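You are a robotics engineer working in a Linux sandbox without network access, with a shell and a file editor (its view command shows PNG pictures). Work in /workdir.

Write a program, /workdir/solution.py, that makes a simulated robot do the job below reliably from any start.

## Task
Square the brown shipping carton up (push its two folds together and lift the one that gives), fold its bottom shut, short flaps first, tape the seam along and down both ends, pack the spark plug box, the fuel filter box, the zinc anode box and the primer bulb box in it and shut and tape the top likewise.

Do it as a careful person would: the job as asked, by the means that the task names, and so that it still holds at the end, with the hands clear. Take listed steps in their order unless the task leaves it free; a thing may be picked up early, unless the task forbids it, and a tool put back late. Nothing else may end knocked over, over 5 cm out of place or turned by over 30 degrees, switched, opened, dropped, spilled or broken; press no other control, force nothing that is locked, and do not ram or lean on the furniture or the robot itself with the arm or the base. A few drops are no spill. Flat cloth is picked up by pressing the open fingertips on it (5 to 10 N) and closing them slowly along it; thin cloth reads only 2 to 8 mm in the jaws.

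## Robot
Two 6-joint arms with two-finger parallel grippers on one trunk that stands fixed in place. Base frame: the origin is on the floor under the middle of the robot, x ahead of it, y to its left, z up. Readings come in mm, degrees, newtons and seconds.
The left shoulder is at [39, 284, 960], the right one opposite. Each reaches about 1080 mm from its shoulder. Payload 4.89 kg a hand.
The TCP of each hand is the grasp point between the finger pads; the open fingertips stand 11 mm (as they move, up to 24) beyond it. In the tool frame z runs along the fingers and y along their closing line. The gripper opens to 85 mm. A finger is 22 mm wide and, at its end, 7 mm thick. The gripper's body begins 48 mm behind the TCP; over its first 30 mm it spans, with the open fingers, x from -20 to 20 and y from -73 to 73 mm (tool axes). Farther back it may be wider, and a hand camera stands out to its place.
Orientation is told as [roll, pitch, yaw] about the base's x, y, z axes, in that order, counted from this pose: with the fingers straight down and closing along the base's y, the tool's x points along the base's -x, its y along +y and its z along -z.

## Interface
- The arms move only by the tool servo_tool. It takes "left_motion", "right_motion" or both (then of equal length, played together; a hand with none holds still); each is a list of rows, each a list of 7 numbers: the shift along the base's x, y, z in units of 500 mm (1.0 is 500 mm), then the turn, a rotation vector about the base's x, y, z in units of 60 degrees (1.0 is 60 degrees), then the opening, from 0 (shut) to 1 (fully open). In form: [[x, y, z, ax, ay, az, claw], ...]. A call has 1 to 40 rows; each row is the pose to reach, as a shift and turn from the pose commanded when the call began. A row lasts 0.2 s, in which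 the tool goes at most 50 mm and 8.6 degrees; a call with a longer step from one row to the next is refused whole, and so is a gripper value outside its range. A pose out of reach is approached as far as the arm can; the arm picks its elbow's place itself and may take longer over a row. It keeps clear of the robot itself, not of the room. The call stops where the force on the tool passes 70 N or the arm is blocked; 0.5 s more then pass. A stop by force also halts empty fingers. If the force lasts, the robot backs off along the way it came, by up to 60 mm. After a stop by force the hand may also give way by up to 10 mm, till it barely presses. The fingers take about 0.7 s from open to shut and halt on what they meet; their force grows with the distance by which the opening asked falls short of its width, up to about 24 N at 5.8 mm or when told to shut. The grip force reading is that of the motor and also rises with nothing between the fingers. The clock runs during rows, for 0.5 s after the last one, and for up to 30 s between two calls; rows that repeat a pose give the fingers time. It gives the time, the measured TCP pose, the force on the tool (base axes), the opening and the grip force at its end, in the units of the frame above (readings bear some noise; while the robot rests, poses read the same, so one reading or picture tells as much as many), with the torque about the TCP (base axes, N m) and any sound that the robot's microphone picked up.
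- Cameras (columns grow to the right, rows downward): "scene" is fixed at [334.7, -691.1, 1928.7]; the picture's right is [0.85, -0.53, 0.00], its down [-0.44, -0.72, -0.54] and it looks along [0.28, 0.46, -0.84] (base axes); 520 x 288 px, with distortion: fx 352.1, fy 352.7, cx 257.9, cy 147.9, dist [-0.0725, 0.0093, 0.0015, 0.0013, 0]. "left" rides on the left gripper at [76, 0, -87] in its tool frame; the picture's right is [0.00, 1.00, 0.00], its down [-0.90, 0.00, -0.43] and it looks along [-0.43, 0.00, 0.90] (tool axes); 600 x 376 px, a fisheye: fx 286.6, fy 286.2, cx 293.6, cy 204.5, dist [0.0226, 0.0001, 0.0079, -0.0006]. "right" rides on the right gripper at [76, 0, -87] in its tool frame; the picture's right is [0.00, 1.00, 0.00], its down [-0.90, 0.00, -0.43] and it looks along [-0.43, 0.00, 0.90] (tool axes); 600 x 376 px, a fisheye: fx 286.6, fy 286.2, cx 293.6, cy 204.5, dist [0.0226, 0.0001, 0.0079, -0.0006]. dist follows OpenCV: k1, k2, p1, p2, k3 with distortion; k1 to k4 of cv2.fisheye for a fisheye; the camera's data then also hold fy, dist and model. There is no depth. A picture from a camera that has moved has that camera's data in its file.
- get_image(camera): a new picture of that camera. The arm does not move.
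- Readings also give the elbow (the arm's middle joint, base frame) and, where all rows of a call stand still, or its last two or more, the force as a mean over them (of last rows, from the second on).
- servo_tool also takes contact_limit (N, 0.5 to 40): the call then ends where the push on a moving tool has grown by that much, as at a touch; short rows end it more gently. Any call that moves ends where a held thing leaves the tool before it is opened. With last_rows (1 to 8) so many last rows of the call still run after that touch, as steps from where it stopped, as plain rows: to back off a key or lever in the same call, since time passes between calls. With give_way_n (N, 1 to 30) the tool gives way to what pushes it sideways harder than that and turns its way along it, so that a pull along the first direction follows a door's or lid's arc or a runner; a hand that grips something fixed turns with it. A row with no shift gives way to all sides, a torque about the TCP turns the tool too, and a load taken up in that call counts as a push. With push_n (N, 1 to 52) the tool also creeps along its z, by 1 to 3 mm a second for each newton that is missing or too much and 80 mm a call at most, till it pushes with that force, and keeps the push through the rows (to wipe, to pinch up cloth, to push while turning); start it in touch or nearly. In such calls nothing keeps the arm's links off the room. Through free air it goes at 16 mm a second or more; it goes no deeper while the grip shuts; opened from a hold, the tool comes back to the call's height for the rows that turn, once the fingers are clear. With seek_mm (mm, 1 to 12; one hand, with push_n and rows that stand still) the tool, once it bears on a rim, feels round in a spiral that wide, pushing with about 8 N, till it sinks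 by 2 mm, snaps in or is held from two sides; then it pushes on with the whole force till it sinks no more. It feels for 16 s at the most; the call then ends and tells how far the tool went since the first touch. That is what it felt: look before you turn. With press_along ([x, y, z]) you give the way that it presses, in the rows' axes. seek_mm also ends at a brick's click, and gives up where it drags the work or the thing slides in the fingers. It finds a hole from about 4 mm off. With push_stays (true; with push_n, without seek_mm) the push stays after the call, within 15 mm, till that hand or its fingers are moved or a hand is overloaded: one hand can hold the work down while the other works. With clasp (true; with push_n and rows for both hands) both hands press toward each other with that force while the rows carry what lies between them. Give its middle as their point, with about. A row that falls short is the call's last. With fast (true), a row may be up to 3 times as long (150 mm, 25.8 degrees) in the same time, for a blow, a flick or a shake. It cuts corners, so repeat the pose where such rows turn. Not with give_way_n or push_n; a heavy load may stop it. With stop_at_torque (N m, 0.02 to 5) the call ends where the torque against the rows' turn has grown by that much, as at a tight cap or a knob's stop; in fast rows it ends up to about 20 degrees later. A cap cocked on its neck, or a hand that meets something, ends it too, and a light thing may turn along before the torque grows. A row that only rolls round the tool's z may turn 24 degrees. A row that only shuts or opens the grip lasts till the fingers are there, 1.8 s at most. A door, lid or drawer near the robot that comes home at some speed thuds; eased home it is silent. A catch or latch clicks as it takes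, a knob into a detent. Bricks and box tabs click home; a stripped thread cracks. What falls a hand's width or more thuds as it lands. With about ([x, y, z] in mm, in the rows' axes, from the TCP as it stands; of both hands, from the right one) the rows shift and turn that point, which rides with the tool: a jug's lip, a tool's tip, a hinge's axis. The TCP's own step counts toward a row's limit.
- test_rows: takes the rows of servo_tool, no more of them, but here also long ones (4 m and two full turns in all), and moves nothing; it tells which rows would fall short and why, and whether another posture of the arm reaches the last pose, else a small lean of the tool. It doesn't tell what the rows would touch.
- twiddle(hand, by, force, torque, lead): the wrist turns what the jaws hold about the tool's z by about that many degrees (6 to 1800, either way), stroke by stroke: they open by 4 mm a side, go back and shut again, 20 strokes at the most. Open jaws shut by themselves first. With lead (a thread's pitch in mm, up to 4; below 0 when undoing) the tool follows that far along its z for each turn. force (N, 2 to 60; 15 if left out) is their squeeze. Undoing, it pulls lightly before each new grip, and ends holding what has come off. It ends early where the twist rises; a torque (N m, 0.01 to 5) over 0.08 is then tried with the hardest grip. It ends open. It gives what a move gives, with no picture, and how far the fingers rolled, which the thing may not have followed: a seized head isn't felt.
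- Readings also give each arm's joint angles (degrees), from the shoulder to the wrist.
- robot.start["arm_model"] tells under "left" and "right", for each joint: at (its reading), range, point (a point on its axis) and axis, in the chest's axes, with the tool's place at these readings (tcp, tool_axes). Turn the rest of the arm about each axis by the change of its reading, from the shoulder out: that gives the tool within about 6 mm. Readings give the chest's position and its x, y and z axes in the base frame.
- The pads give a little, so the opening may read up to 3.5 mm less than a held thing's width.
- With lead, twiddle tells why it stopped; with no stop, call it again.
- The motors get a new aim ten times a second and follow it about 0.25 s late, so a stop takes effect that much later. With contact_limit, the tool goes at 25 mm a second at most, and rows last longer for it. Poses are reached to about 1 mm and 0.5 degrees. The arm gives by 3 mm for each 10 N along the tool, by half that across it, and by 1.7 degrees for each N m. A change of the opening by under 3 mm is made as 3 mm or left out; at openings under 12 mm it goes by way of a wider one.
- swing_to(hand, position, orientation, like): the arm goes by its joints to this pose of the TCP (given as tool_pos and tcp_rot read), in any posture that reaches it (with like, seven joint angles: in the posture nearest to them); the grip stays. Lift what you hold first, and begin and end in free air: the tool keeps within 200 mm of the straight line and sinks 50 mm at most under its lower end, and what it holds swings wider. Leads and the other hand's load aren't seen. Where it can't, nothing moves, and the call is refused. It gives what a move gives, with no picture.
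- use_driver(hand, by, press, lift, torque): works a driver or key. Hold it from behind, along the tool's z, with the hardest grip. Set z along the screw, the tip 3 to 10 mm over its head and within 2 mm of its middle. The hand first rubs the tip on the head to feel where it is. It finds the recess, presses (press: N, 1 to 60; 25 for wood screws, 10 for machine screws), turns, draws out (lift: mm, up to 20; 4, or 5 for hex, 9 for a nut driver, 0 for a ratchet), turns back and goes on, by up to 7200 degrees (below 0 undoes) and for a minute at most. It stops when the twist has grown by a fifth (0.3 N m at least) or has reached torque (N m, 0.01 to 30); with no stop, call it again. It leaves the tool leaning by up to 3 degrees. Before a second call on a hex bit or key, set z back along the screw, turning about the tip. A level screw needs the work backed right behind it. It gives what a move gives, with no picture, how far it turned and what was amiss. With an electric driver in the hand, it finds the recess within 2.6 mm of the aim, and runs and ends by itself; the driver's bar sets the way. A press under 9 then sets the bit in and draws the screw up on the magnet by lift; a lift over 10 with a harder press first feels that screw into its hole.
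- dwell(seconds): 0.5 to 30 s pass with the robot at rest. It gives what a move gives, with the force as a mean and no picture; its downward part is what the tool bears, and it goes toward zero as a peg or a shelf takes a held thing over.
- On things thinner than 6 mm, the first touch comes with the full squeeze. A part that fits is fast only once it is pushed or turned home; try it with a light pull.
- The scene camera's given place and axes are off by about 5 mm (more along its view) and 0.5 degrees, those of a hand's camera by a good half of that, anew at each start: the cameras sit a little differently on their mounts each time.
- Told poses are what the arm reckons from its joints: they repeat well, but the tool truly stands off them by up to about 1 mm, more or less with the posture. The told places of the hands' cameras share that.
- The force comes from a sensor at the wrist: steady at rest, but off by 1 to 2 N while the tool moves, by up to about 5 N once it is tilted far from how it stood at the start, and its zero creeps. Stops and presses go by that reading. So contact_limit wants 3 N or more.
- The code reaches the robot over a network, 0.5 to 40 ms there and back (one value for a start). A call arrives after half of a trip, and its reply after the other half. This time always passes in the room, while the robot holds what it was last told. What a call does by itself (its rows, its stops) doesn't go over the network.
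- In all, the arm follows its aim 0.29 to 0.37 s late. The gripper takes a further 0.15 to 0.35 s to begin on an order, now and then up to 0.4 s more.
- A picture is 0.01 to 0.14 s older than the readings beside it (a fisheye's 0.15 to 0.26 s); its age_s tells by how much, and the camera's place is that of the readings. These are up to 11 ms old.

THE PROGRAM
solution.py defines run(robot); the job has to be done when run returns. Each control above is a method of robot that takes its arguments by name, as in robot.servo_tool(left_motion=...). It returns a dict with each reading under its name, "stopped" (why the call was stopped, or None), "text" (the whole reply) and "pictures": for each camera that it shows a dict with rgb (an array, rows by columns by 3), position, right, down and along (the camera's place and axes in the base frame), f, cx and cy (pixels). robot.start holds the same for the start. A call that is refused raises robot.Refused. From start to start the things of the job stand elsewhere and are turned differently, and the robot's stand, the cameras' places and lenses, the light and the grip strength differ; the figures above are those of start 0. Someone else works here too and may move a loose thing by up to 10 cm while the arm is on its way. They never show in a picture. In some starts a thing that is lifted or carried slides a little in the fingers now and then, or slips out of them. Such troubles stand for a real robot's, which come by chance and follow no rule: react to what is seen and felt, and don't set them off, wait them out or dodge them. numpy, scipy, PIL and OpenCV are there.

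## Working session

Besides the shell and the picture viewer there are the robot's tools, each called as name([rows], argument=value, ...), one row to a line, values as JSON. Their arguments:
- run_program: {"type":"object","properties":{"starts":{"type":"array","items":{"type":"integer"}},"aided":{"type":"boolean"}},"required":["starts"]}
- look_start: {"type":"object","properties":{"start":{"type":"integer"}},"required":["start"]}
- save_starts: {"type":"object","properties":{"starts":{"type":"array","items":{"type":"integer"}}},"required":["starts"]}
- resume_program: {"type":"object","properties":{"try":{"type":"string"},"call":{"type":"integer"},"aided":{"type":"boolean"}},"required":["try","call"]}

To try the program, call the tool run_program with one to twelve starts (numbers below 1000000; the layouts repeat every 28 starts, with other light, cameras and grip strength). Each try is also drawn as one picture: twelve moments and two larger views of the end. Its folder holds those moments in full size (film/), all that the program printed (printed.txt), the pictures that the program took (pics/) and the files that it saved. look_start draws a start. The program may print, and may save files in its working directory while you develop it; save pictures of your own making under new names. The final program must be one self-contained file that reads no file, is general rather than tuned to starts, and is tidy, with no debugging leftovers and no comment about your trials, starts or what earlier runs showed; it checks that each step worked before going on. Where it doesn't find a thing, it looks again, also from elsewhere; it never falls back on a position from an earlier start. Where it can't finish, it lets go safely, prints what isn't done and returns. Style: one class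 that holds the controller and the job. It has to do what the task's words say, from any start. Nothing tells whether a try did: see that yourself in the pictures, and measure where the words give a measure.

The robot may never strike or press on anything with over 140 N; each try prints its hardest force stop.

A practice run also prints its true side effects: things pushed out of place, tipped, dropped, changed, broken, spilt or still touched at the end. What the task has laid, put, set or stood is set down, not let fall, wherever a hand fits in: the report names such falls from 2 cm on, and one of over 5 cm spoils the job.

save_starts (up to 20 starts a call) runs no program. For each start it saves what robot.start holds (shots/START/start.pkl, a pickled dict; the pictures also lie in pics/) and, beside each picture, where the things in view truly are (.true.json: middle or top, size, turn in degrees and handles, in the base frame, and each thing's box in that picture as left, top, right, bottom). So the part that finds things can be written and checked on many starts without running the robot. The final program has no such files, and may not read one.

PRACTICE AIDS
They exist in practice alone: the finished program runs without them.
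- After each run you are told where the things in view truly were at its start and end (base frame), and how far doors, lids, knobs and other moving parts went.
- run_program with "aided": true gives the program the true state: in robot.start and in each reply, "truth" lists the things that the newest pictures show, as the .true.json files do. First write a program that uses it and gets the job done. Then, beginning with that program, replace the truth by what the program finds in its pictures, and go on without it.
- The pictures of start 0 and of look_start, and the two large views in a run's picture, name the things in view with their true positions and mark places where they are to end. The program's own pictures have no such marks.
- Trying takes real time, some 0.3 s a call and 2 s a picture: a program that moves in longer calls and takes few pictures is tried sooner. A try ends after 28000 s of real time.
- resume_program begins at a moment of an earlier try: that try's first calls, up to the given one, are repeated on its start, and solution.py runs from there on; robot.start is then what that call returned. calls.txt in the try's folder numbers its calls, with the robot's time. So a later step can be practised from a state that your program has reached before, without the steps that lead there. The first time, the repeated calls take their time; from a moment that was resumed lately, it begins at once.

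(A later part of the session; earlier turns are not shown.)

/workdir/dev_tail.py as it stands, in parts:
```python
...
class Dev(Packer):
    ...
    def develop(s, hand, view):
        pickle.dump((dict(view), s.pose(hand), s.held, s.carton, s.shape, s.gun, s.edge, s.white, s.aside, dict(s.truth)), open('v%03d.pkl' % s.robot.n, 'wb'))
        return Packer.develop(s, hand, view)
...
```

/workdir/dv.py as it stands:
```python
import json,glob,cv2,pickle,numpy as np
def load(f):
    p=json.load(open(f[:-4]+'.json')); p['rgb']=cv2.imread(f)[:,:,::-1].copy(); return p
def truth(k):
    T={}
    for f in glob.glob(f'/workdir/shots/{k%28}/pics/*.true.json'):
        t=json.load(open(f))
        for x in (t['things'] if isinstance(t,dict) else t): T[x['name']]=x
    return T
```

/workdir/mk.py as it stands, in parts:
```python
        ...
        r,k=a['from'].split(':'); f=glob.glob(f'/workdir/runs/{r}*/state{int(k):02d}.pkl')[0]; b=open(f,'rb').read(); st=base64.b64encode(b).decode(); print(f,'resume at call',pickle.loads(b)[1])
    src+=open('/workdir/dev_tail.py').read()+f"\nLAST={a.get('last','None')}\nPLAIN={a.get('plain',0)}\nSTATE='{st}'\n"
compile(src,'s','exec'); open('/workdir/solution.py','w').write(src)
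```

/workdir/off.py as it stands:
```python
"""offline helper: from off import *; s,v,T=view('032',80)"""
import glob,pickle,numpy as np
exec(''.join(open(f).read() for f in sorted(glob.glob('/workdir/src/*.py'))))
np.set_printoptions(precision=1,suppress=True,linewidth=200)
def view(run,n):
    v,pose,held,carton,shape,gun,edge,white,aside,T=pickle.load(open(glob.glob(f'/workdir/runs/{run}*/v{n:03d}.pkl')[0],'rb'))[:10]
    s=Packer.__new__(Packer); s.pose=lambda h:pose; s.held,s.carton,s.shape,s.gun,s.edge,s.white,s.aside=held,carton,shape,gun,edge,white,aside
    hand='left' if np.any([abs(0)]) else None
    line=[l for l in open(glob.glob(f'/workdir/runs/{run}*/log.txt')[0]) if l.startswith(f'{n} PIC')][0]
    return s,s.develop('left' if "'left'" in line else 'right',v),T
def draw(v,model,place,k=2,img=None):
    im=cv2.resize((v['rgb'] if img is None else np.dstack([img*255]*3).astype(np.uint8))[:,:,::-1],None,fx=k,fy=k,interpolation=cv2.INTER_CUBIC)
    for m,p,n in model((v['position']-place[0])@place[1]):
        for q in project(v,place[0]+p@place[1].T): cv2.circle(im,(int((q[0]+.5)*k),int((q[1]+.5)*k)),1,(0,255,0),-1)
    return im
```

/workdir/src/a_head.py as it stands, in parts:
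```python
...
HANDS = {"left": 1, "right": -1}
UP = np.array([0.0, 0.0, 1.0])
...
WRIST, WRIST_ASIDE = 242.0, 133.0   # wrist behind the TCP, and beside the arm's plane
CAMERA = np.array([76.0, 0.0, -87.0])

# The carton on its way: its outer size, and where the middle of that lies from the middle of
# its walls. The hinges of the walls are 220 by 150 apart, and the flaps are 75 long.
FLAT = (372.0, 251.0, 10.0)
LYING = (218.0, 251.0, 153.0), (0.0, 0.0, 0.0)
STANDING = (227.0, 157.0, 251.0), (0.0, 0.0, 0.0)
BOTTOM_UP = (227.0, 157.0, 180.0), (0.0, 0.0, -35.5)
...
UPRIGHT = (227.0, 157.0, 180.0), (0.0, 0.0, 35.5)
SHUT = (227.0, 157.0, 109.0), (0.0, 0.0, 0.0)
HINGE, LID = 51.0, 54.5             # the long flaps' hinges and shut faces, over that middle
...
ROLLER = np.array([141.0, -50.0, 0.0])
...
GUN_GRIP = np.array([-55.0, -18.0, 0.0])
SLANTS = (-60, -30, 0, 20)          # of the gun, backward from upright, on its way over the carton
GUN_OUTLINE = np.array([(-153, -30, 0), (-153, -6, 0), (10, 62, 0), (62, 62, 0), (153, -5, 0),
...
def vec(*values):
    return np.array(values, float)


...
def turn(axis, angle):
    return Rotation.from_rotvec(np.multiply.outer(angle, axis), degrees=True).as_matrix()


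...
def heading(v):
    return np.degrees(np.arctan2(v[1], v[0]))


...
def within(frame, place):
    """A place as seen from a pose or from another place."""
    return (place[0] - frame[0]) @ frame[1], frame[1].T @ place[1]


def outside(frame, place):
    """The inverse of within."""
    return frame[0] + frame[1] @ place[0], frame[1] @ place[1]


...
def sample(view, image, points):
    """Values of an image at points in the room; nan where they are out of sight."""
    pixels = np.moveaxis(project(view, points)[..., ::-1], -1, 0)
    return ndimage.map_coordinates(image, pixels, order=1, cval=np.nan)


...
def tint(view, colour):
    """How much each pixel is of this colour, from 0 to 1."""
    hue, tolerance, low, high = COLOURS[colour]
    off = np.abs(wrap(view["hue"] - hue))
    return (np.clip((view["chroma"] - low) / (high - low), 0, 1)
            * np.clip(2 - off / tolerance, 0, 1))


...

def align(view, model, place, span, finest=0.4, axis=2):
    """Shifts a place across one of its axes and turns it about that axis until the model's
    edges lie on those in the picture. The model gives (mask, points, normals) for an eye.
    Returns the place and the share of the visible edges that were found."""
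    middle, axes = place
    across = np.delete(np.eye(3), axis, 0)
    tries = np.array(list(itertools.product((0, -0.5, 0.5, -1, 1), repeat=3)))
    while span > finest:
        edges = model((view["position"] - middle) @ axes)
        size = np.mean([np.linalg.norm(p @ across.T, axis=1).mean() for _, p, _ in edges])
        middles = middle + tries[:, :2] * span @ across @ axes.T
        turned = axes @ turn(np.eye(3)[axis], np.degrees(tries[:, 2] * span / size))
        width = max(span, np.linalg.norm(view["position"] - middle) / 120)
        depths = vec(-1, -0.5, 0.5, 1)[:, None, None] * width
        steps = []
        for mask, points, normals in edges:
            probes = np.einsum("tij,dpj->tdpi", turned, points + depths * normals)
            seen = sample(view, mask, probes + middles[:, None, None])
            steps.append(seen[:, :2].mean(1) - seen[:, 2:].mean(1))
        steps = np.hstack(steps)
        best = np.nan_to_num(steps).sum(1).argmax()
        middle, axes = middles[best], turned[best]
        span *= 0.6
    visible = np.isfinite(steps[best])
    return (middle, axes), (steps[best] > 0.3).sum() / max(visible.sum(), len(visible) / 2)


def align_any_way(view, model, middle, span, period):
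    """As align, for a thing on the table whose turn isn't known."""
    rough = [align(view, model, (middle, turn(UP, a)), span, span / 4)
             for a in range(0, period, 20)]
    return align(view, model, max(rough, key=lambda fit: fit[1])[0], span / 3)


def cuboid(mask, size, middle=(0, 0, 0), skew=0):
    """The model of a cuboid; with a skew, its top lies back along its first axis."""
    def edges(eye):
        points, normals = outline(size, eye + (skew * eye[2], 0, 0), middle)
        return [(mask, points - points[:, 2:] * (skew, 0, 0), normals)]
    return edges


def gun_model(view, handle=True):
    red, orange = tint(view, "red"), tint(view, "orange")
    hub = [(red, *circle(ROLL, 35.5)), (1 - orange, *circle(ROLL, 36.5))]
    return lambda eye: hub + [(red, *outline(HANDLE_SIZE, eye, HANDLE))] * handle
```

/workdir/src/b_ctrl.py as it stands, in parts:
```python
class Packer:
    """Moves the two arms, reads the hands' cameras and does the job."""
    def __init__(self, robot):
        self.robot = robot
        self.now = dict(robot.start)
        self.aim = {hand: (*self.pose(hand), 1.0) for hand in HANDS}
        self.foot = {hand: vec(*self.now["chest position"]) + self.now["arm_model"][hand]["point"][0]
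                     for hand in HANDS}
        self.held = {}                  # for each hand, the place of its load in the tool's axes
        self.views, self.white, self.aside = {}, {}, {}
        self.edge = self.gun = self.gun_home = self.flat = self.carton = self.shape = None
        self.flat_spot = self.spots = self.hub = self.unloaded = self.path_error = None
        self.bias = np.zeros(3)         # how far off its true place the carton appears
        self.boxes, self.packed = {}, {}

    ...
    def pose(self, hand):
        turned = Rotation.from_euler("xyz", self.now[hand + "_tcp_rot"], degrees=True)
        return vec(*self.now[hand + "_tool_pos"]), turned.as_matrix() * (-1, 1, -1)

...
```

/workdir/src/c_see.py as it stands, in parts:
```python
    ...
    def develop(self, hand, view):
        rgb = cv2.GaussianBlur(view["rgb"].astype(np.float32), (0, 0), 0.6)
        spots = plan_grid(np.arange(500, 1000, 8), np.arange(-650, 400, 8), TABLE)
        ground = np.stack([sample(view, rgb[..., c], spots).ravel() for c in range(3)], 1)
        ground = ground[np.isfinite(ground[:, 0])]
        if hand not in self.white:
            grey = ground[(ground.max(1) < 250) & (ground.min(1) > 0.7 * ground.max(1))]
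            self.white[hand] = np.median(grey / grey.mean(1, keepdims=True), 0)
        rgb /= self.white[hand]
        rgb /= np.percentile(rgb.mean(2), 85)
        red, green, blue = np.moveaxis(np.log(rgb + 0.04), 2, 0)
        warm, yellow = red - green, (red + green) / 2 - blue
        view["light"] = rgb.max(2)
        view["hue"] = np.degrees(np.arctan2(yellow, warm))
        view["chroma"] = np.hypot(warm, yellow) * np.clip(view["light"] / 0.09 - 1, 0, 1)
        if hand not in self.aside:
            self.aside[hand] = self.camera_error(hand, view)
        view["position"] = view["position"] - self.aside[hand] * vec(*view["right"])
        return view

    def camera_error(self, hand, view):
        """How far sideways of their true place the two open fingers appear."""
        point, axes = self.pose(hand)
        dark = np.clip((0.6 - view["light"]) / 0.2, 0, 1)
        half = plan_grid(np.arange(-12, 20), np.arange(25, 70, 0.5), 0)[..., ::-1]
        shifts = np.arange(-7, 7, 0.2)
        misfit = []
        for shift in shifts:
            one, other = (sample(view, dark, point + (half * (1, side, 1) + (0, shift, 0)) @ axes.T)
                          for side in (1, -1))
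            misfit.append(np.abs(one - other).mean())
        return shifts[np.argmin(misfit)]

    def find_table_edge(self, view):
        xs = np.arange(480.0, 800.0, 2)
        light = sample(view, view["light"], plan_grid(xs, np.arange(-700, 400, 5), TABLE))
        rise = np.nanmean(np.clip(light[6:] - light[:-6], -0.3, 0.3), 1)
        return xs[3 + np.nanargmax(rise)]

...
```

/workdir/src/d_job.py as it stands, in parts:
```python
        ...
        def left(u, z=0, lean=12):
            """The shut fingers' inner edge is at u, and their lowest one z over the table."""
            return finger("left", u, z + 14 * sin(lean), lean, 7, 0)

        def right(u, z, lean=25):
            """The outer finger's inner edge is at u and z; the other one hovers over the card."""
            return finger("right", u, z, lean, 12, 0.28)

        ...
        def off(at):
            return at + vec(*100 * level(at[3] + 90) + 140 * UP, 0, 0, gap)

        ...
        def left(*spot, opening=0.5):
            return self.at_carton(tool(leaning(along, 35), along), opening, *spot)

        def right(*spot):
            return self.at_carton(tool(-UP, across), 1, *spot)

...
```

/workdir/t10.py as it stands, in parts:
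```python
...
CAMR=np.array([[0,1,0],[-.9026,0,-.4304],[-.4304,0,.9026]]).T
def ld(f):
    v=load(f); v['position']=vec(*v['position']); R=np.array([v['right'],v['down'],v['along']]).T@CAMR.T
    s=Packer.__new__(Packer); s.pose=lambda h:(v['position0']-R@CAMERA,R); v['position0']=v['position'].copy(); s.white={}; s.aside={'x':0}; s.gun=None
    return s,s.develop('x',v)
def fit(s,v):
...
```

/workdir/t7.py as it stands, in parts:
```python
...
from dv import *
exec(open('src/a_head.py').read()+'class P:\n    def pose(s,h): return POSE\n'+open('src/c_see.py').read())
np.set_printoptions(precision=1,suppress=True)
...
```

View /workdir/runs/036_start20/film.png

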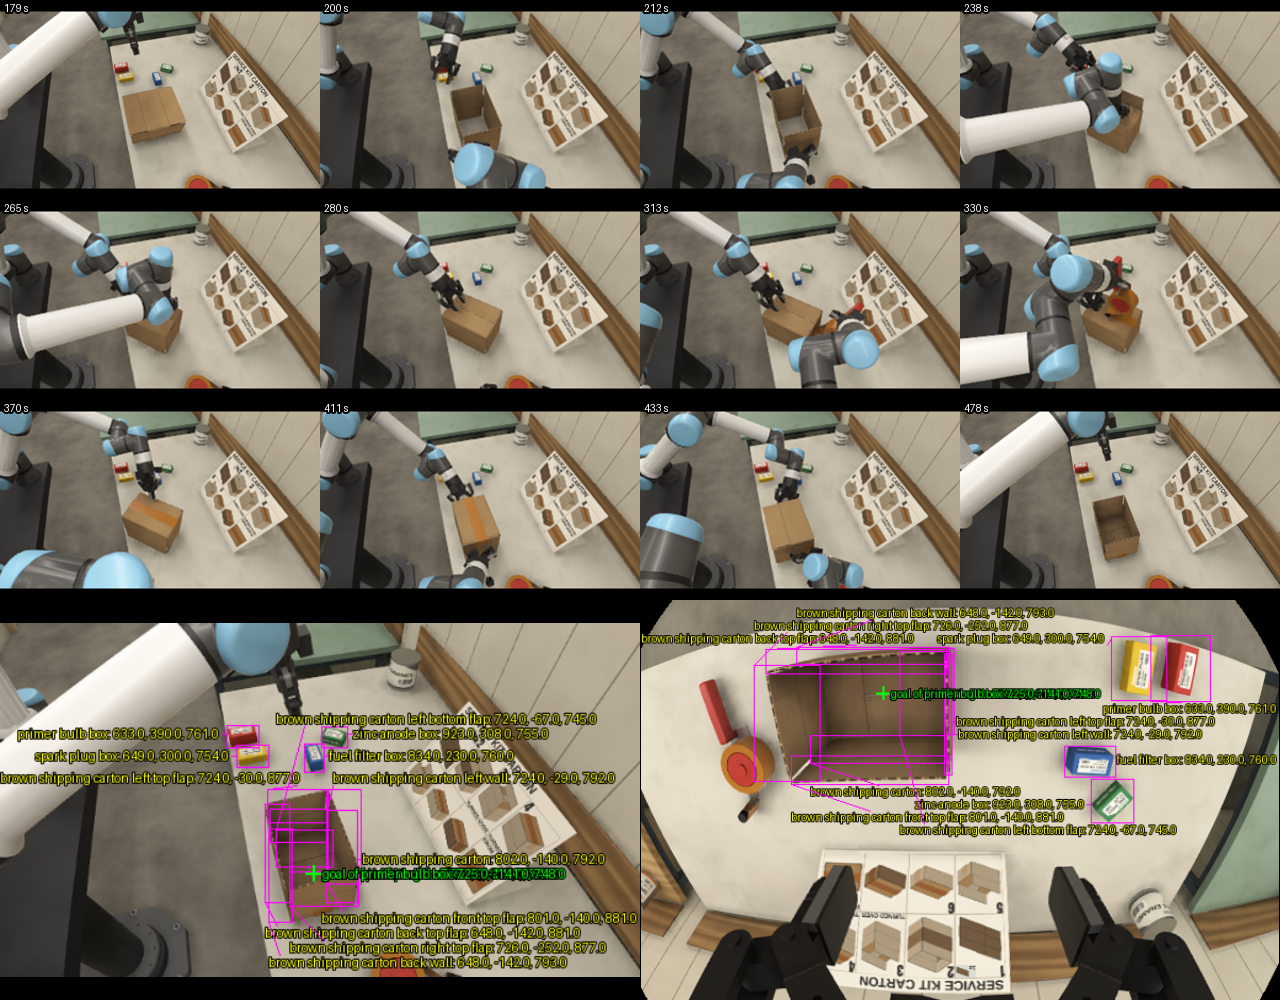

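```bash
cd /workdir && ls runs/036_start20/v*.pkl | xargs -n1 basename | tr '\n' ' '; cat > t14.py <<'E'
from off import *
ims=[]
for n in (128,212,214,230):
    s,v,T=view('036',n); brown=tint(v,'brown')
    m=cuboid(brown,*s.shape); p,f=align(v,m,s.carton,30); print(n,f,p[0],heading(p[1][:,0]))
    ims.append(np.vstack([draw(v,m,p,1.0*2)[40:600,280:920],draw(v,m,p,2,brown)[40:600,280:920]]))
cv2.imwrite('o.png',cv2.resize(np.hstack(ims),None,fx=.75,fy=.75,interpolation=cv2.INTER_AREA))
ims=[cv2.resize(view('036',n)[1]['rgb'][:,:,::-1],None,fx=1.5,fy=1.5) for n in (143,151,157,166)]
cv2.imwrite('o2.png',np.vstack([np.hstack(ims[:2]),np.hstack(ims[2:])]))
E
python3 t14.py
```

```text
v085.pkl v093.pkl v101.pkl v128.pkl v130.pkl v134.pkl v143.pkl v144.pkl v151.pkl v152.pkl v154.pkl v155.pkl v157.pkl v158.pkl v166.pkl v167.pkl v170.pkl v171.pkl v173.pkl v174.pkl v189.pkl v190.pkl v196.pkl v204.pkl v212.pkl v214.pkl v216.pkl v218.pkl v220.pkl v222.pkl v230.pkl v232.pkl 128 0.5338983050847458 [ 727.1 -113.2  865.5] 136.55185643378317
212 0.6101694915254238 [ 735.2 -141.1  818.5] 92.01013765661484
214 0.6271186440677966 [ 729.7 -140.5  818.5] 91.6977484863629
230 0.576271186440678 [ 729.  -146.4  794.5] 90.71137980072496
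```

View /workdir/o.png

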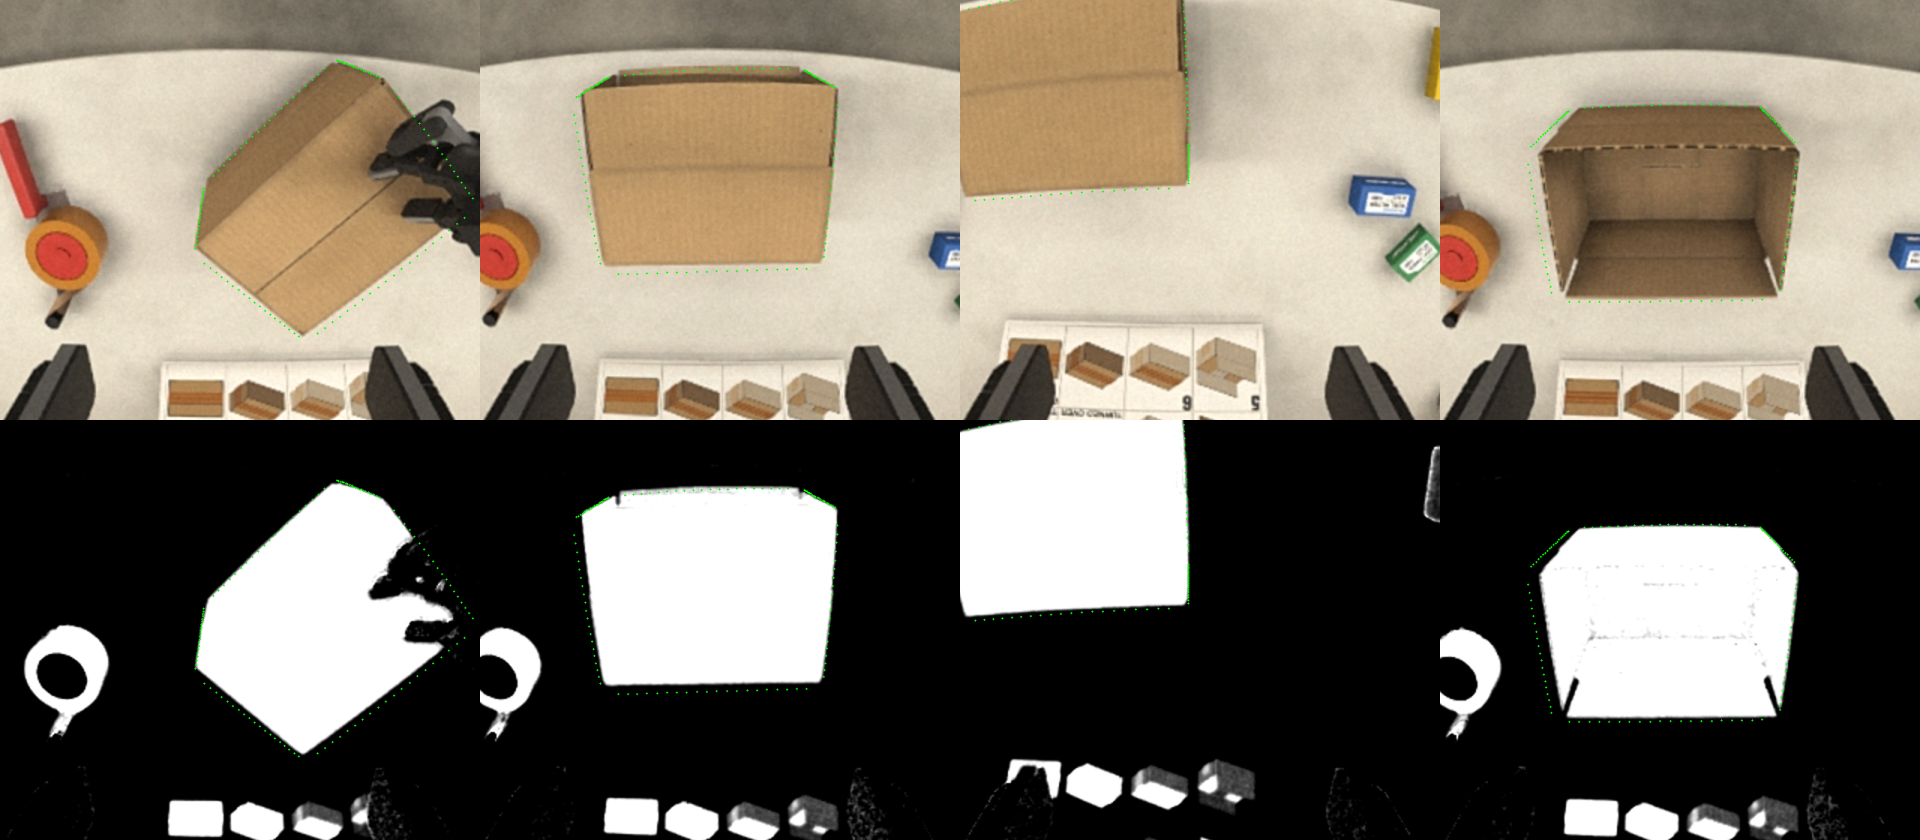

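View /workdir/o2.png

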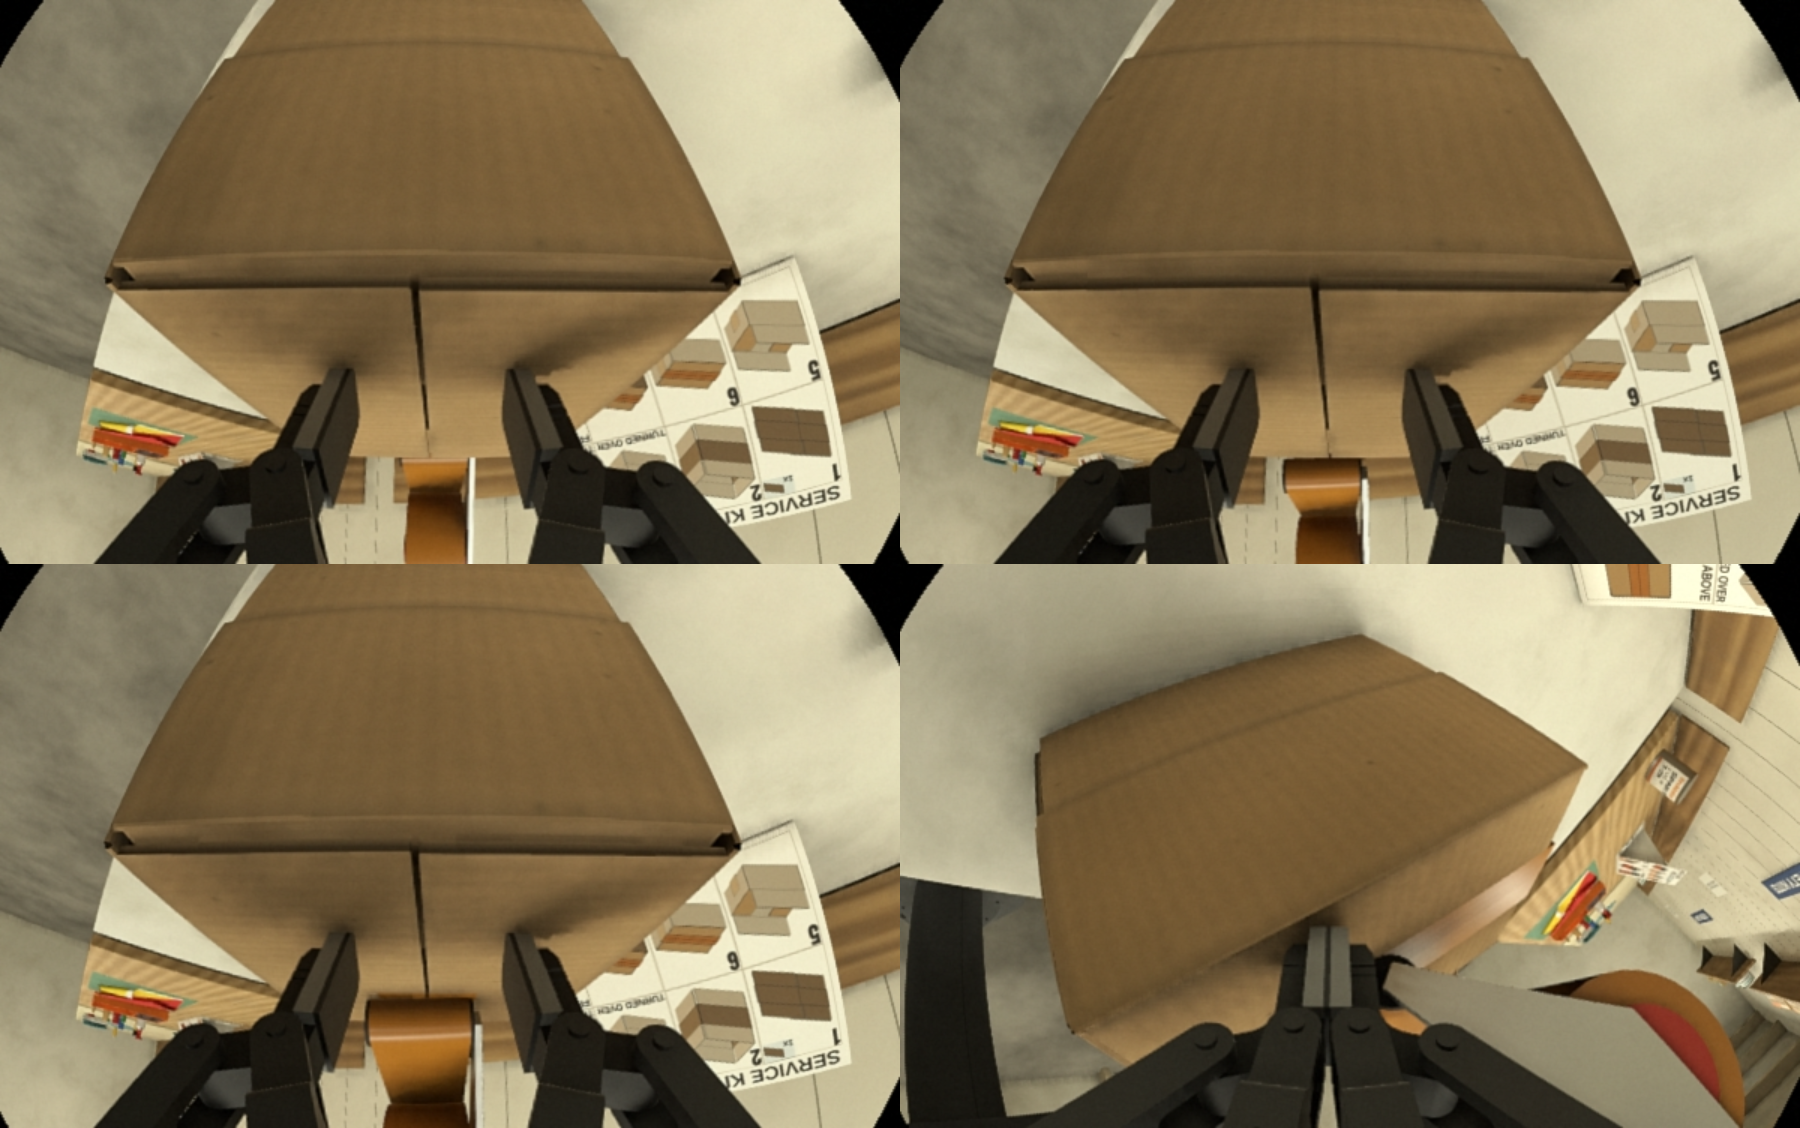

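```bash
cd /workdir && cat t10.py | head -50; cat > t15.py <<'E'
from off import *
for n in (85,93,101,128,196,204,212,214,216,230,232):
    s,v,T=view('036',n); brown=tint(v,'brown'); o=[]
    p0=v['position'].copy()
    for d in (0,4,8,12,16):
        v['position']=p0-d*vec(*v['along'])
        m=cuboid(brown,*s.shape,0.24*(n==85)); p,f=align(v,m,s.carton,30); o.append('%.2f %s'%(f,p[0][:2]))
    print(n,s.shape[0],*o,sep=' | ')
E
python3 t15.py
```

```text
from off import *
from dv import load,truth
CAMR=np.array([[0,1,0],[-.9026,0,-.4304],[-.4304,0,.9026]]).T
def ld(f):
    v=load(f); v['position']=vec(*v['position']); R=np.array([v['right'],v['down'],v['along']]).T@CAMR.T
    s=Packer.__new__(Packer); s.pose=lambda h:(v['position0']-R@CAMERA,R); v['position0']=v['position'].copy(); s.white={}; s.aside={'x':0}; s.gun=None
    return s,s.develop('x',v)
def fit(s,v):
    point,axes=s.pose(0); dark=np.clip((0.6-v['light'])/0.3,0,1)
    P=[];N=[]
    for sd in(1,-1):
        for a,b,n,k in(((11,44,11),(11,48.5,11),(.7,0,.7),12),((9,42.5,11),(-9,42.5,11),(0,-1,0),8),((-11,42.5,8),(-11,42.5,-12),(0,-1,0),8)):
            P.append(np.linspace(a,b,k)*(1,sd,1)); N.append(np.tile(vec(*n)*(1,sd,1),(k,1)))
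    P=np.vstack(P);N=np.vstack(N); e=np.zeros(3); span=5
    tries=np.array(list(itertools.product((0,-.5,.5,-1,1),repeat=3)))
    while span>.1:
        w=max(span*.6,1.); d=vec(-1,-.5,.5,1)[:,None,None]*w
        q=sample(v,dark,point+((P+d*N)[None]+(e+tries*span)[:,None,None])@axes.T)
        sc=(q[:,:2].mean(1)-q[:,2:].mean(1)).mean(1); e=e+tries[sc.argmax()]*span; span*=.6
    return e,sc.max()
if __name__=='__main__':
  E=[]
  for k in range(28):
    for h in('left','right'):
        s,v=ld(glob.glob(f'shots/{k}/pics/*{h}.png')[0]); e,q=fit(s,v); E.append([*e,q])
  E=np.array(E); print(np.median(E,0),E.std(0)); print(np.round(E[:,3],2))
  e0=np.median(E,0)[:3]
  for k in (1,4,5,9,10,13,23,24):
    T=truth(k); y={1:-67,4:-129,5:-84,9:-79,10:-120,13:-65,23:-9,24:-134}[k]+180; c=vec(*T['brown shipping carton back wall']['centre'])+75*level(y)
    for n in('003_right','002_left'):
        s,v=ld(f'runs/028_start{k}/pics/{n}.png'); s.edge=s.find_table_edge(v); e,q=fit(s,v); o=[]
        for cor in(0,1):
            v['position']=v['position0']-cor*s.pose(0)[1]@(e-e0)
            f=s.find_flat_carton(v); o.append((f[0]-c)[:2] if f else None)
            if 'left' in n: o.append(np.mean([(s.find_box(v,b)[0][0]-T[b]['centre'])[:2] for b in BOXES],0))
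        print(k,n[4:],e-e0,'%.2f'%q,*o)
85 | (218.0, 251.0, 153.0) | 0.89 [736.5 -54.6] | 0.91 [735.3 -54.6] | 0.84 [733.9 -54. ] | 0.75 [732.1 -58.9] | 0.75 [730.7 -59.6]
93 | (227.0, 157.0, 251.0) | 0.84 [ 731.2 -140.4] | 0.96 [ 729.5 -140.4] | 0.97 [ 728.4 -140.4] | 0.99 [ 727.3 -140.2] | 0.87 [ 725.4 -140.5]
101 | (227.0, 157.0, 251.0) | 0.82 [ 730.7 -115.9] | 0.98 [ 728.7 -114.8] | 0.98 [ 727.5 -114.3] | 0.97 [ 726.3 -114.3] | 0.97 [ 724.6 -114.1]
128 | (227.0, 157.0, 180.0) | 0.53 [ 727.1 -113.2] | 0.69 [ 724.  -112.7] | 0.84 [ 722.4 -112.7] | 0.85 [ 721.2 -112.3] | 0.87 [ 720.2 -112.1]
196 | (227.0, 157.0, 180.0) | 0.71 [ 729.  -114.9] | 0.88 [ 726.2 -116. ] | 0.95 [ 724.3 -115.9] | 0.99 [ 722.5 -115.5] | 0.94 [ 721.  -114.9]
204 | (227.0, 157.0, 180.0) | 0.72 [ 731.8 -140. ] | 0.76 [ 729.5 -139.8] | 0.99 [ 727.1 -139.5] | 0.97 [ 725.6 -139.3] | 0.90 [ 724.1 -139.5]
212 | (227.0, 180.0, 157.0) | 0.61 [ 735.2 -141.1] | 0.81 [ 732.9 -139.2] | 0.95 [ 729.8 -139.5] | 1.00 [ 727.8 -139.6] | 1.00 [ 726.3 -139.6]
214 | (227.0, 180.0, 157.0) | 0.63 [ 729.7 -140.5] | 0.78 [ 727.  -140.1] | 0.81 [ 725.2 -140.1] | 0.88 [ 723.2 -140. ] | 0.92 [ 721.5 -140.7]
216 | (227.0, 180.0, 157.0) | 0.77 [ 727.7 -139.5] | 0.80 [ 726.5 -139.5] | 0.95 [ 725.5 -139. ] | 0.98 [ 724.2 -138.2] | 0.98 [ 722.8 -138.1]
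230 | (227.0, 157.0, 180.0) | 0.58 [ 729.  -146.4] | 0.66 [ 728.3 -136.5] | 0.92 [ 727.4 -139.9] | 0.98 [ 726.1 -140.7] | 1.00 [ 725.  -140.6]
232 | (227.0, 157.0, 180.0) | 0.72 [ 729.3 -140. ] | 0.81 [ 727.3 -139. ] | 0.97 [ 725.7 -138.7] | 0.97 [ 723.7 -139.4] | 0.97 [ 722.2 -139.9]
```

```bash
cd /workdir && cat > t16.py <<'E'
from t10 import *
e0=vec(-1.5,-.2,-2.2)
for n in (85,93,128,196,230):
    s,v,T=view('036',n); v['position']=s.pose(0)[0]+s.pose(0)[1]@CAMERA; e,q=fit(s,v); print(n,(e-e0)@CAMR,round(q,2),s.aside)
E=[]
for k in range(28):
    for h in('left','right'):
        s,v=ld(glob.glob(f'shots/{k}/pics/*{h}.png')[0]); e,q=fit(s,v); E.append([*(e-e0)@CAMR,q*10])
E=np.array(E); print(E.std(0),E.mean(0)); print(E[:,2]); print(E[41]); print(E[:,3])
s,v=ld(glob.glob(f'shots/20/pics/*right.png')[0]); print({k:x for k,x in v.items() if k in('f','fy','cx','cy','dist')})
a=cv2.resize(v['rgb'][200:,100:500,::-1],None,fx=3,fy=3); s,v=ld(glob.glob(f'shots/20/pics/*left.png')[0]);b=cv2.resize(v['rgb'][200:,100:500,::-1],None,fx=3,fy=3); cv2.imwrite('o.png',np.vstack([a,b]))
E
python3 t16.py
```

```text
85 [0.3 1.3 5.3] 0.65 {'left': np.float64(-3.9999999999999973), 'right': np.float64(0.2000000000000064)}
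93 [0.2 1.1 4.8] 0.66 {'left': np.float64(-3.9999999999999973), 'right': np.float64(0.2000000000000064)}
128 [-0.1  1.2  5.2] 0.65 {'left': np.float64(-3.9999999999999973), 'right': np.float64(0.2000000000000064)}
196 [0.2 1.  4.7] 0.67 {'left': np.float64(-3.9999999999999973), 'right': np.float64(0.2000000000000064)}
230 [0.  1.2 4.8] 0.65 {'left': np.float64(-3.9999999999999973), 'right': np.float64(0.2000000000000064)}
[1.9 1.5 3.3 0.5] [-0.1 -0.2  0.3  6.2]
[-5.4 -1.2 -4.1 -3.8  3.2 -1.9 -2.1 -4.  -1.2  3.5  5.8  6.6  5.  -4.  -0.6 -2.2 -5.   0.1  0.6  0.2  0.2  4.  -1.3 -0.2  3.3 -3.  -1.2  4.  -5.6 -1.1 -1.5  0.8  0.4  0.6  1.9 -3.4  5.1  5.5  3.9
 -1.4  0.4  5.2 -2.   2.7  4.2  1.4 -2.2  2.1 -5.2  5.1  0.6  4.9 -0.2  0.1 -4.3  1.7]
[0.  1.3 5.2 6.5]
[5.7 6.2 5.9 6.5 5.9 6.3 6.  6.4 6.5 6.7 5.9 6.1 6.3 4.8 6.2 6.3 6.4 6.4 6.1 6.2 6.1 6.6 6.4 6.4 6.6 6.5 5.5 6.6 5.9 5.9 6.1 6.2 6.2 6.6 6.3 6.2 6.4 6.8 6.5 6.4 6.1 6.5 6.7 4.1 6.1 6.4 5.8 6.8 6.4
 6.5 6.6 6.7 5.9 6.5 6.9 5.7]
{'f': 286.6, 'cx': 293.6, 'cy': 204.5, 'fy': 286.2, 'dist': [0.0226, 0.0001, 0.0079, -0.0006]}
```

View /workdir/o.png

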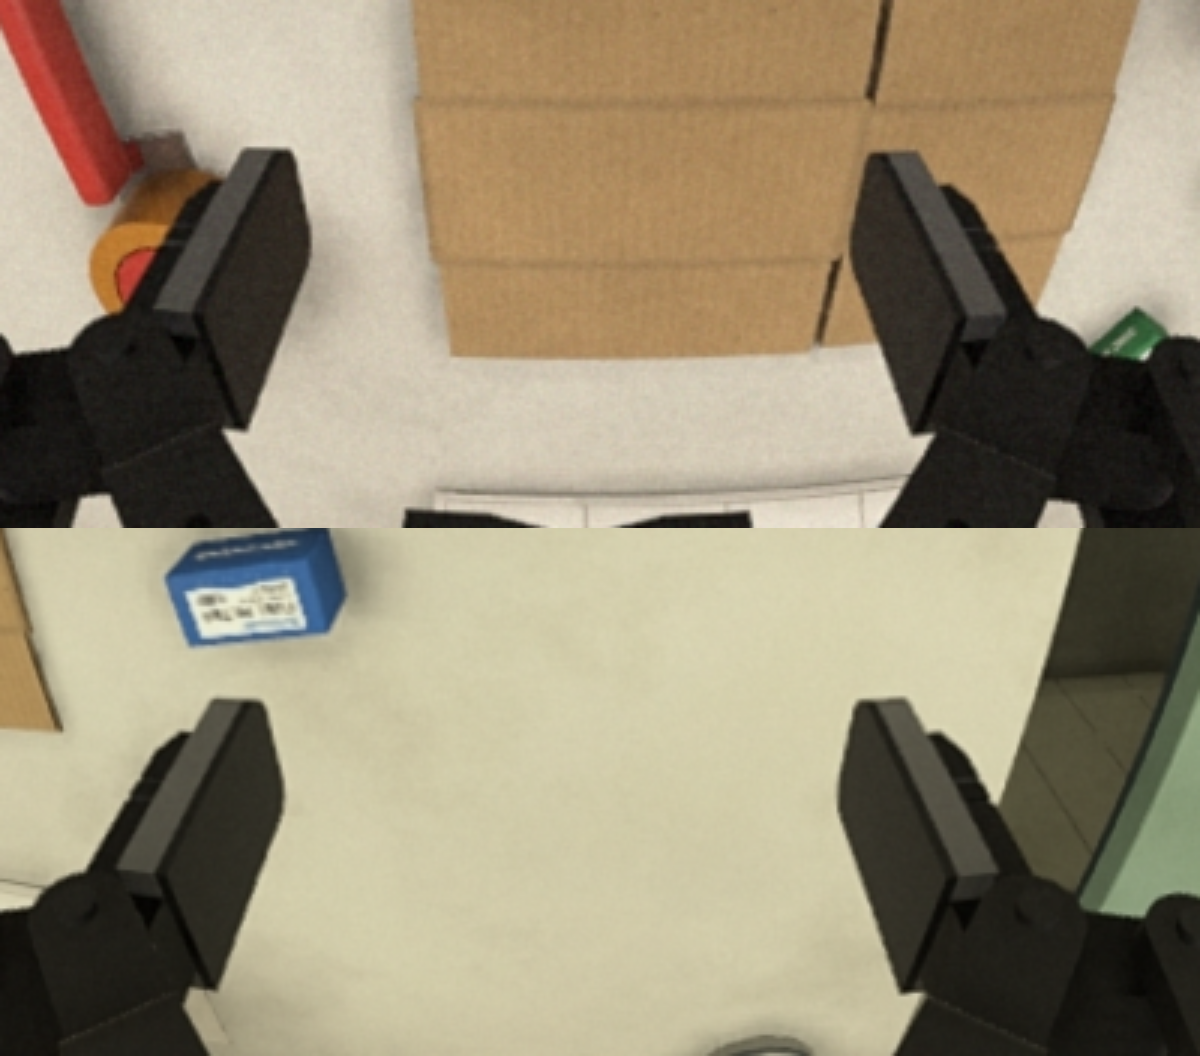

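```bash
cd /workdir && python3 - <<'E'
def sub(f,a,b):
    s=open(f).read(); assert s.count(a)==1,(f,a,s.count(a)); open(f,'w').write(s.replace(a,b))
def cut(f,a,b,new):
    s=open(f).read(); i=s.index(a); j=s.index(b,i); open(f,'w').write(s[:i]+new+s[j:])
f='src/a_head.py'
cut(f,'def align(view','def align_any_way','''def align(view, model, place, span, finest=0.4, free=(0, 1, 5)):
    """Moves a place until the model's edges lie on those in the picture. The model gives
    (mask, points, normals) for an eye; free names shifts along the place's axes (0 to 2) and
    turns about them (3 to 5). Returns the place and the share of the edges that were found."""
    middle, axes = place
    tries = np.zeros((5 ** len(free), 6))
    tries[:, free] = list(itertools.product((0, -0.5, 0.5, -1, 1), repeat=len(free)))
    while span > finest:
        edges = model((view["position"] - middle) @ axes)
        size = np.mean([np.linalg.norm(points, axis=1).mean() for _, points, _ in edges])
        middles = middle + tries[:, :3] * span @ axes.T
        turned = axes @ Rotation.from_rotvec(tries[:, 3:] * span / size).as_matrix()
        width = max(span, np.linalg.norm(view["position"] - middle) / 120)
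        depths = vec(-1, -0.5, 0.5, 1)[:, None, None] * width
        steps = []
        for mask, points, normals in edges:
            probes = np.einsum("tij,dpj->tdpi", turned, points + depths * normals)
            seen = sample(view, mask, probes + middles[:, None, None])
            steps.append(seen[:, :2].mean(1) - seen[:, 2:].mean(1))
        steps = np.hstack(steps)
        best = np.nan_to_num(steps).sum(1).argmax()
        middle, axes = middles[best], turned[best]
        span *= 0.6
    visible = np.isfinite(steps[best])
    return (middle, axes), (steps[best] > 0.3).sum() / max(visible.sum(), len(visible) / 2)


''')
sub(f,'''def gun_model(''','''def mirrored(mask, lines, mirror):
    """The model of straight edges (from, to, outward normal) and of their mirror images."""
    points = np.vstack([np.linspace(start, end, 10) for start, end, _ in lines])
    normals = np.repeat([normal for _, _, normal in lines], 10, 0)
    return lambda eye: [(mask, points, normals), (mask, points * mirror, normals * mirror)]


def gun_model(''')
sub(f,'''CAMERA = np.array([76.0, 0.0, -87.0])
''','''CAMERA = np.array([76.0, 0.0, -87.0])
FINGER_EDGES = [((9.5, 44, 9), (9.5, 48.5, 9), (0.7, 0, 0.7)),
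                ((7.5, 42.5, 9), (-10.5, 42.5, 9), (0, -1, 0)),
                ((-12.5, 42.5, 6), (-12.5, 42.5, -14), (0, -1, 0))]
''')
sub(f,"SLANTS =","TAPE_EDGES = [((143, -60, 24), (105, -48, 24), (0, 0, 1))]\nSLANTS =")
f='src/c_see.py'
cut(f,'        if hand not in self.aside:','    def find_table_edge','''        point, axes = self.pose(hand)
        if hand not in self.camera_error:
            dark = np.clip((0.6 - view["light"]) / 0.3, 0, 1)
            fingers, _ = align(view, mirrored(dark, FINGER_EDGES, (1, -1, 1)), (point, axes), 4,
                               0.1, free=(0, 1, 2))
            self.camera_error[hand] = (fingers[0] - point) @ axes
        view["position"] = view["position"] - axes @ self.camera_error[hand]
        return view

''')
sub('src/b_ctrl.py','self.aside','self.camera_error')
sub('dev_tail.py','s.aside','s.camera_error')
sub('off.py','s.aside=held,carton,shape,gun,edge,white,aside','s.camera_error=held,carton,shape,gun,edge,white,{h:e for h,e in aside.items() if np.ndim(e)}; s.camera_error.update(CAL); s.bias=np.zeros(3)')
sub('off.py','def view(','CAL={}\ndef view(')
E
cat > t17.py <<'E'
from off import *
import off
from dv import load
CAMR=np.array([[0,1,0],[-.9026,0,-.4304],[-.4304,0,.9026]]).T
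def cal(f):
    v=load(f); v['position']=vec(*v['position']); R=np.array([v['right'],v['down'],v['along']]).T@CAMR.T; P=(v['position']-R@CAMERA,R)
    s=Packer.__new__(Packer); s.pose=lambda h:P; s.white={}; s.camera_error={}; s.develop('x',v); return s.camera_error['x']
if __name__=='__main__':
    E=np.array([cal(glob.glob(f'shots/{k}/pics/*{h}.png')[0])@CAMR for k in range(28) for h in HANDS]); print(E.mean(0),E.std(0)); print(E[:,2])
    for k in (1,4,5,9,10,13,23,24): print(k,*[cal(f'runs/028_start{k}/pics/{n}.png')@CAMR-E[2*k+i] for i,n in enumerate(('002_left','003_right'))])
    for h in HANDS: off.CAL[h]=cal(glob.glob(f'shots/20/pics/*{h}.png')[0])
    for n in (93,101,128,196,204,212,214,216,230,232,143,151,157):
        s,v,T=view('036',n); brown=tint(v,'brown'); o=[]
        for d in ((0,0,0),(3,3,0),(3,3,3),(5,3,3),(5,5,5)):
            sz=vec(*s.shape[0])-d
            m=cuboid(brown,sz,s.shape[1]); p,f=align(v,m,s.carton,30); o.append('%.2f %s %.1f'%(f,p[0][:2],heading(p[1][:,0])))
        print(n,*o,sep=' | ')
E
python3 t17.py
```

```text
[-0.3 -0.4 -0. ] [1.9 1.6 3.1]
[-4.5 -0.8 -6.1 -4.1  2.7 -2.1 -2.1 -3.8 -1.3  2.7  5.1  5.7  4.8 -4.1 -0.8 -2.4 -4.7  1.1  0.5  0.3  0.   3.6 -1.6 -0.5  2.6 -3.1 -1.9  3.5 -4.6 -1.6 -2.4  0.3  0.1  0.1  1.3 -3.6  4.5  5.2  3.6
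 -1.3  0.3  4.4 -1.8  1.6  3.7  0.9 -3.   2.  -4.7  4.8  0.7  4.6 -0.6 -0.3 -4.6  1.1]
1 [-0.5  0.1  1.3] [-0.1  0.1  0.2]
4 [-0.1  0.   0.1] [-0.1  0.  -0.2]
5 [0.2 0.7 1.3] [-0.3  0.6  0.8]
9 [ 0.  -0.1 -0.2] [-0.1  0.  -0. ]
10 [-0.   0.1  0.4] [-0.1 -0.  -0.3]
13 [0.1 0.2 0.2] [-0.1  0.  -0.1]
23 [-0.5  0.1  1.1] [ 0.  -0.1 -0.2]
24 [-0.3  1.9  0.9] [-0.5 -0.1 -1.4]
93 | 0.96 [ 728.7 -139.9] 91.1 | 0.99 [ 727.5 -140. ] 91.0 | 0.99 [ 727.8 -139.5] 90.8 | 0.99 [ 727.3 -139.5] 90.9 | 0.87 [ 726.2 -140.2] 91.6
101 | 0.97 [ 727.8 -114.1] 135.2 | 0.98 [ 726.4 -113.7] 134.9 | 0.98 [ 726.7 -113.7] 134.9 | 0.97 [ 726.2 -113.4] 134.9 | 0.89 [ 725.7 -114.3] 135.0
128 | 0.67 [ 723.1 -112.3] 136.3 | 0.85 [ 721.8 -113.2] 135.4 | 0.85 [ 722.2 -113.5] 135.4 | 0.86 [ 721.9 -113.8] 135.4 | 0.87 [ 721.7 -114. ] 135.2
196 | 0.88 [ 725.  -115.5] 136.8 | 1.00 [ 723.2 -115.2] 136.6 | 1.00 [ 723.3 -115.1] 136.5 | 0.94 [ 722.6 -114.5] 136.5 | 0.94 [ 722.5 -114.2] 136.2
204 | 0.75 [ 728.6 -139.2] 91.9 | 1.00 [ 726.3 -138.8] 91.3 | 0.97 [ 726.3 -138.8] 91.4 | 0.92 [ 725.9 -138.8] 91.4 | 0.92 [ 725.3 -138.7] 91.4
212 | 0.82 [ 732.  -138.7] 90.9 | 1.00 [ 728.9 -138.9] 91.2 | 1.00 [ 729.2 -139. ] 91.1 | 0.99 [ 728.8 -139. ] 91.0 | 1.00 [ 728.6 -138.9] 91.1
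214 | 0.76 [ 726.2 -139.7] 91.5 | 0.86 [ 725.7 -137.8] 91.2 | 0.89 [ 726.1 -137.9] 91.2 | 0.92 [ 726.  -137.4] 91.2 | 0.94 [ 726.  -137.9] 91.1
216 | 0.80 [ 725.6 -138.9] 90.5 | 0.99 [ 727. -140.] 90.9 | 0.98 [ 726.9 -139.8] 91.1 | 0.98 [ 727.1 -140.3] 91.0 | 0.88 [ 728.  -140.3] 91.0
230 | 0.66 [ 727.1 -135.8] 90.0 | 0.98 [ 726.6 -140.2] 90.0 | 0.98 [ 727. -140.] 90.2 | 1.00 [ 726.4 -140.1] 90.4 | 1.00 [ 726.3 -140.1] 90.5
232 | 0.81 [ 726.4 -138.4] 90.3 | 0.97 [ 725.7 -136.8] 90.1 | 0.97 [ 725.7 -137. ] 90.1 | 0.97 [ 725.7 -136.8] 90.2 | 0.97 [ 725.5 -136.8] 90.1
143 | 0.46 [ 722.5 -122.4] 133.5 | 0.51 [ 721.1 -119. ] 135.6 | 0.49 [ 721.  -119.5] 135.9 | 0.45 [ 720.5 -117.9] 137.7 | 0.37 [ 720.2 -116.2] 139.9
151 | 0.46 [ 722.5 -122.5] 133.6 | 0.47 [ 721.3 -119.1] 136.1 | 0.47 [ 721.2 -118.5] 138.0 | 0.47 [ 720.2 -118. ] 137.8 | 0.35 [ 719.8 -117. ] 138.7
157 | 0.46 [ 723.1 -121.3] 136.0 | 0.46 [ 720.9 -119.8] 134.9 | 0.44 [ 721.1 -119.5] 135.8 | 0.44 [ 720.3 -118.6] 136.2 | 0.37 [ 720.1 -116.1] 140.0
```

```bash
cd /workdir && python3 - <<'E'
def sub(f,a,b):
    s=open(f).read(); assert s.count(a)==1,(f,a,s.count(a)); open(f,'w').write(s.replace(a,b))
f='src/a_head.py'
s=open(f).read()
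for a,b in (('STANDING = (227.0, 157.0, 251.0)','STANDING = (224.0, 154.0, 251.0)'),('(227.0, 157.0, 180.0)','(224.0, 154.0, 180.0)'),('(227.0, 180.0, 157.0)','(224.0, 180.0, 156.0)'),('(227.0, 157.0, 109.0)','(224.0, 154.0, 109.0)')): s=s.replace(a,b)
open(f,'w').write(s)
E
cat > t18.py <<'E'
from t17 import *
for h in HANDS: off.CAL[h]=cal(glob.glob(f'shots/20/pics/*{h}.png')[0])
ims=[]
for n in (143,151,154,157):
    s,v,T=view('036',n); r,_,_=view('036',n+1); gun=outside(r.pose(0),s.held['right']); t=T['red tape gun']
    m=mirrored(tint(v,'orange'),[(vec(*a)-GUN_GRIP,vec(*b)-GUN_GRIP,c) for a,b,c in TAPE_EDGES],(1,1,-1))
    piv=outside(gun,(GUN_GRIP,np.eye(3))); p,f=align(v,m,piv,15,free=(4,))
    car=(vec(719.1,-116,865.5),turn(UP,136))
    d=vec(*t['centre'])-t['handles'][0]
    print(n,f,'angle',Rotation.from_matrix(piv[1].T@p[1]).as_rotvec(degrees=True),'roller',within(car,outside(p,(ROLLER-GUN_GRIP,np.eye(3))))[0],'believed',within(car,outside(gun,(ROLLER,np.eye(3))))[0],'true v',(vec(*t['centre'])+d*141/88-car[0])@car[1][:,1])
    ims.append(np.vstack([draw(v,m,p,4)[1050:,950:1400],draw(v,m,p,4,tint(v,'orange'))[1050:,950:1400]]))
cv2.imwrite('o.png',np.hstack(ims))
E
python3 t18.py
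```

```text
143 0.55 angle [-0.  -0.9 -0. ] roller [-148.4   -0.2   45. ] believed [-148.4   -3.1   45. ] true v -2.1019785473921933
151 0.45 angle [ 0.  -3.7  0. ] roller [-115.6    9.9   68.8] believed [-115.6   -2.6   68.4] true v 2.8571943558394612
154 0.45 angle [-0.  -2.5 -0. ] roller [-75.    5.5  69.7] believed [-75.   -3.1  69.5] true v 1.772702428583696
157 0.4 angle [-0.  -2.3 -0. ] roller [-34.5   4.6  70.6] believed [-34.5  -3.1  70.4] true v 1.8360210415528455
```

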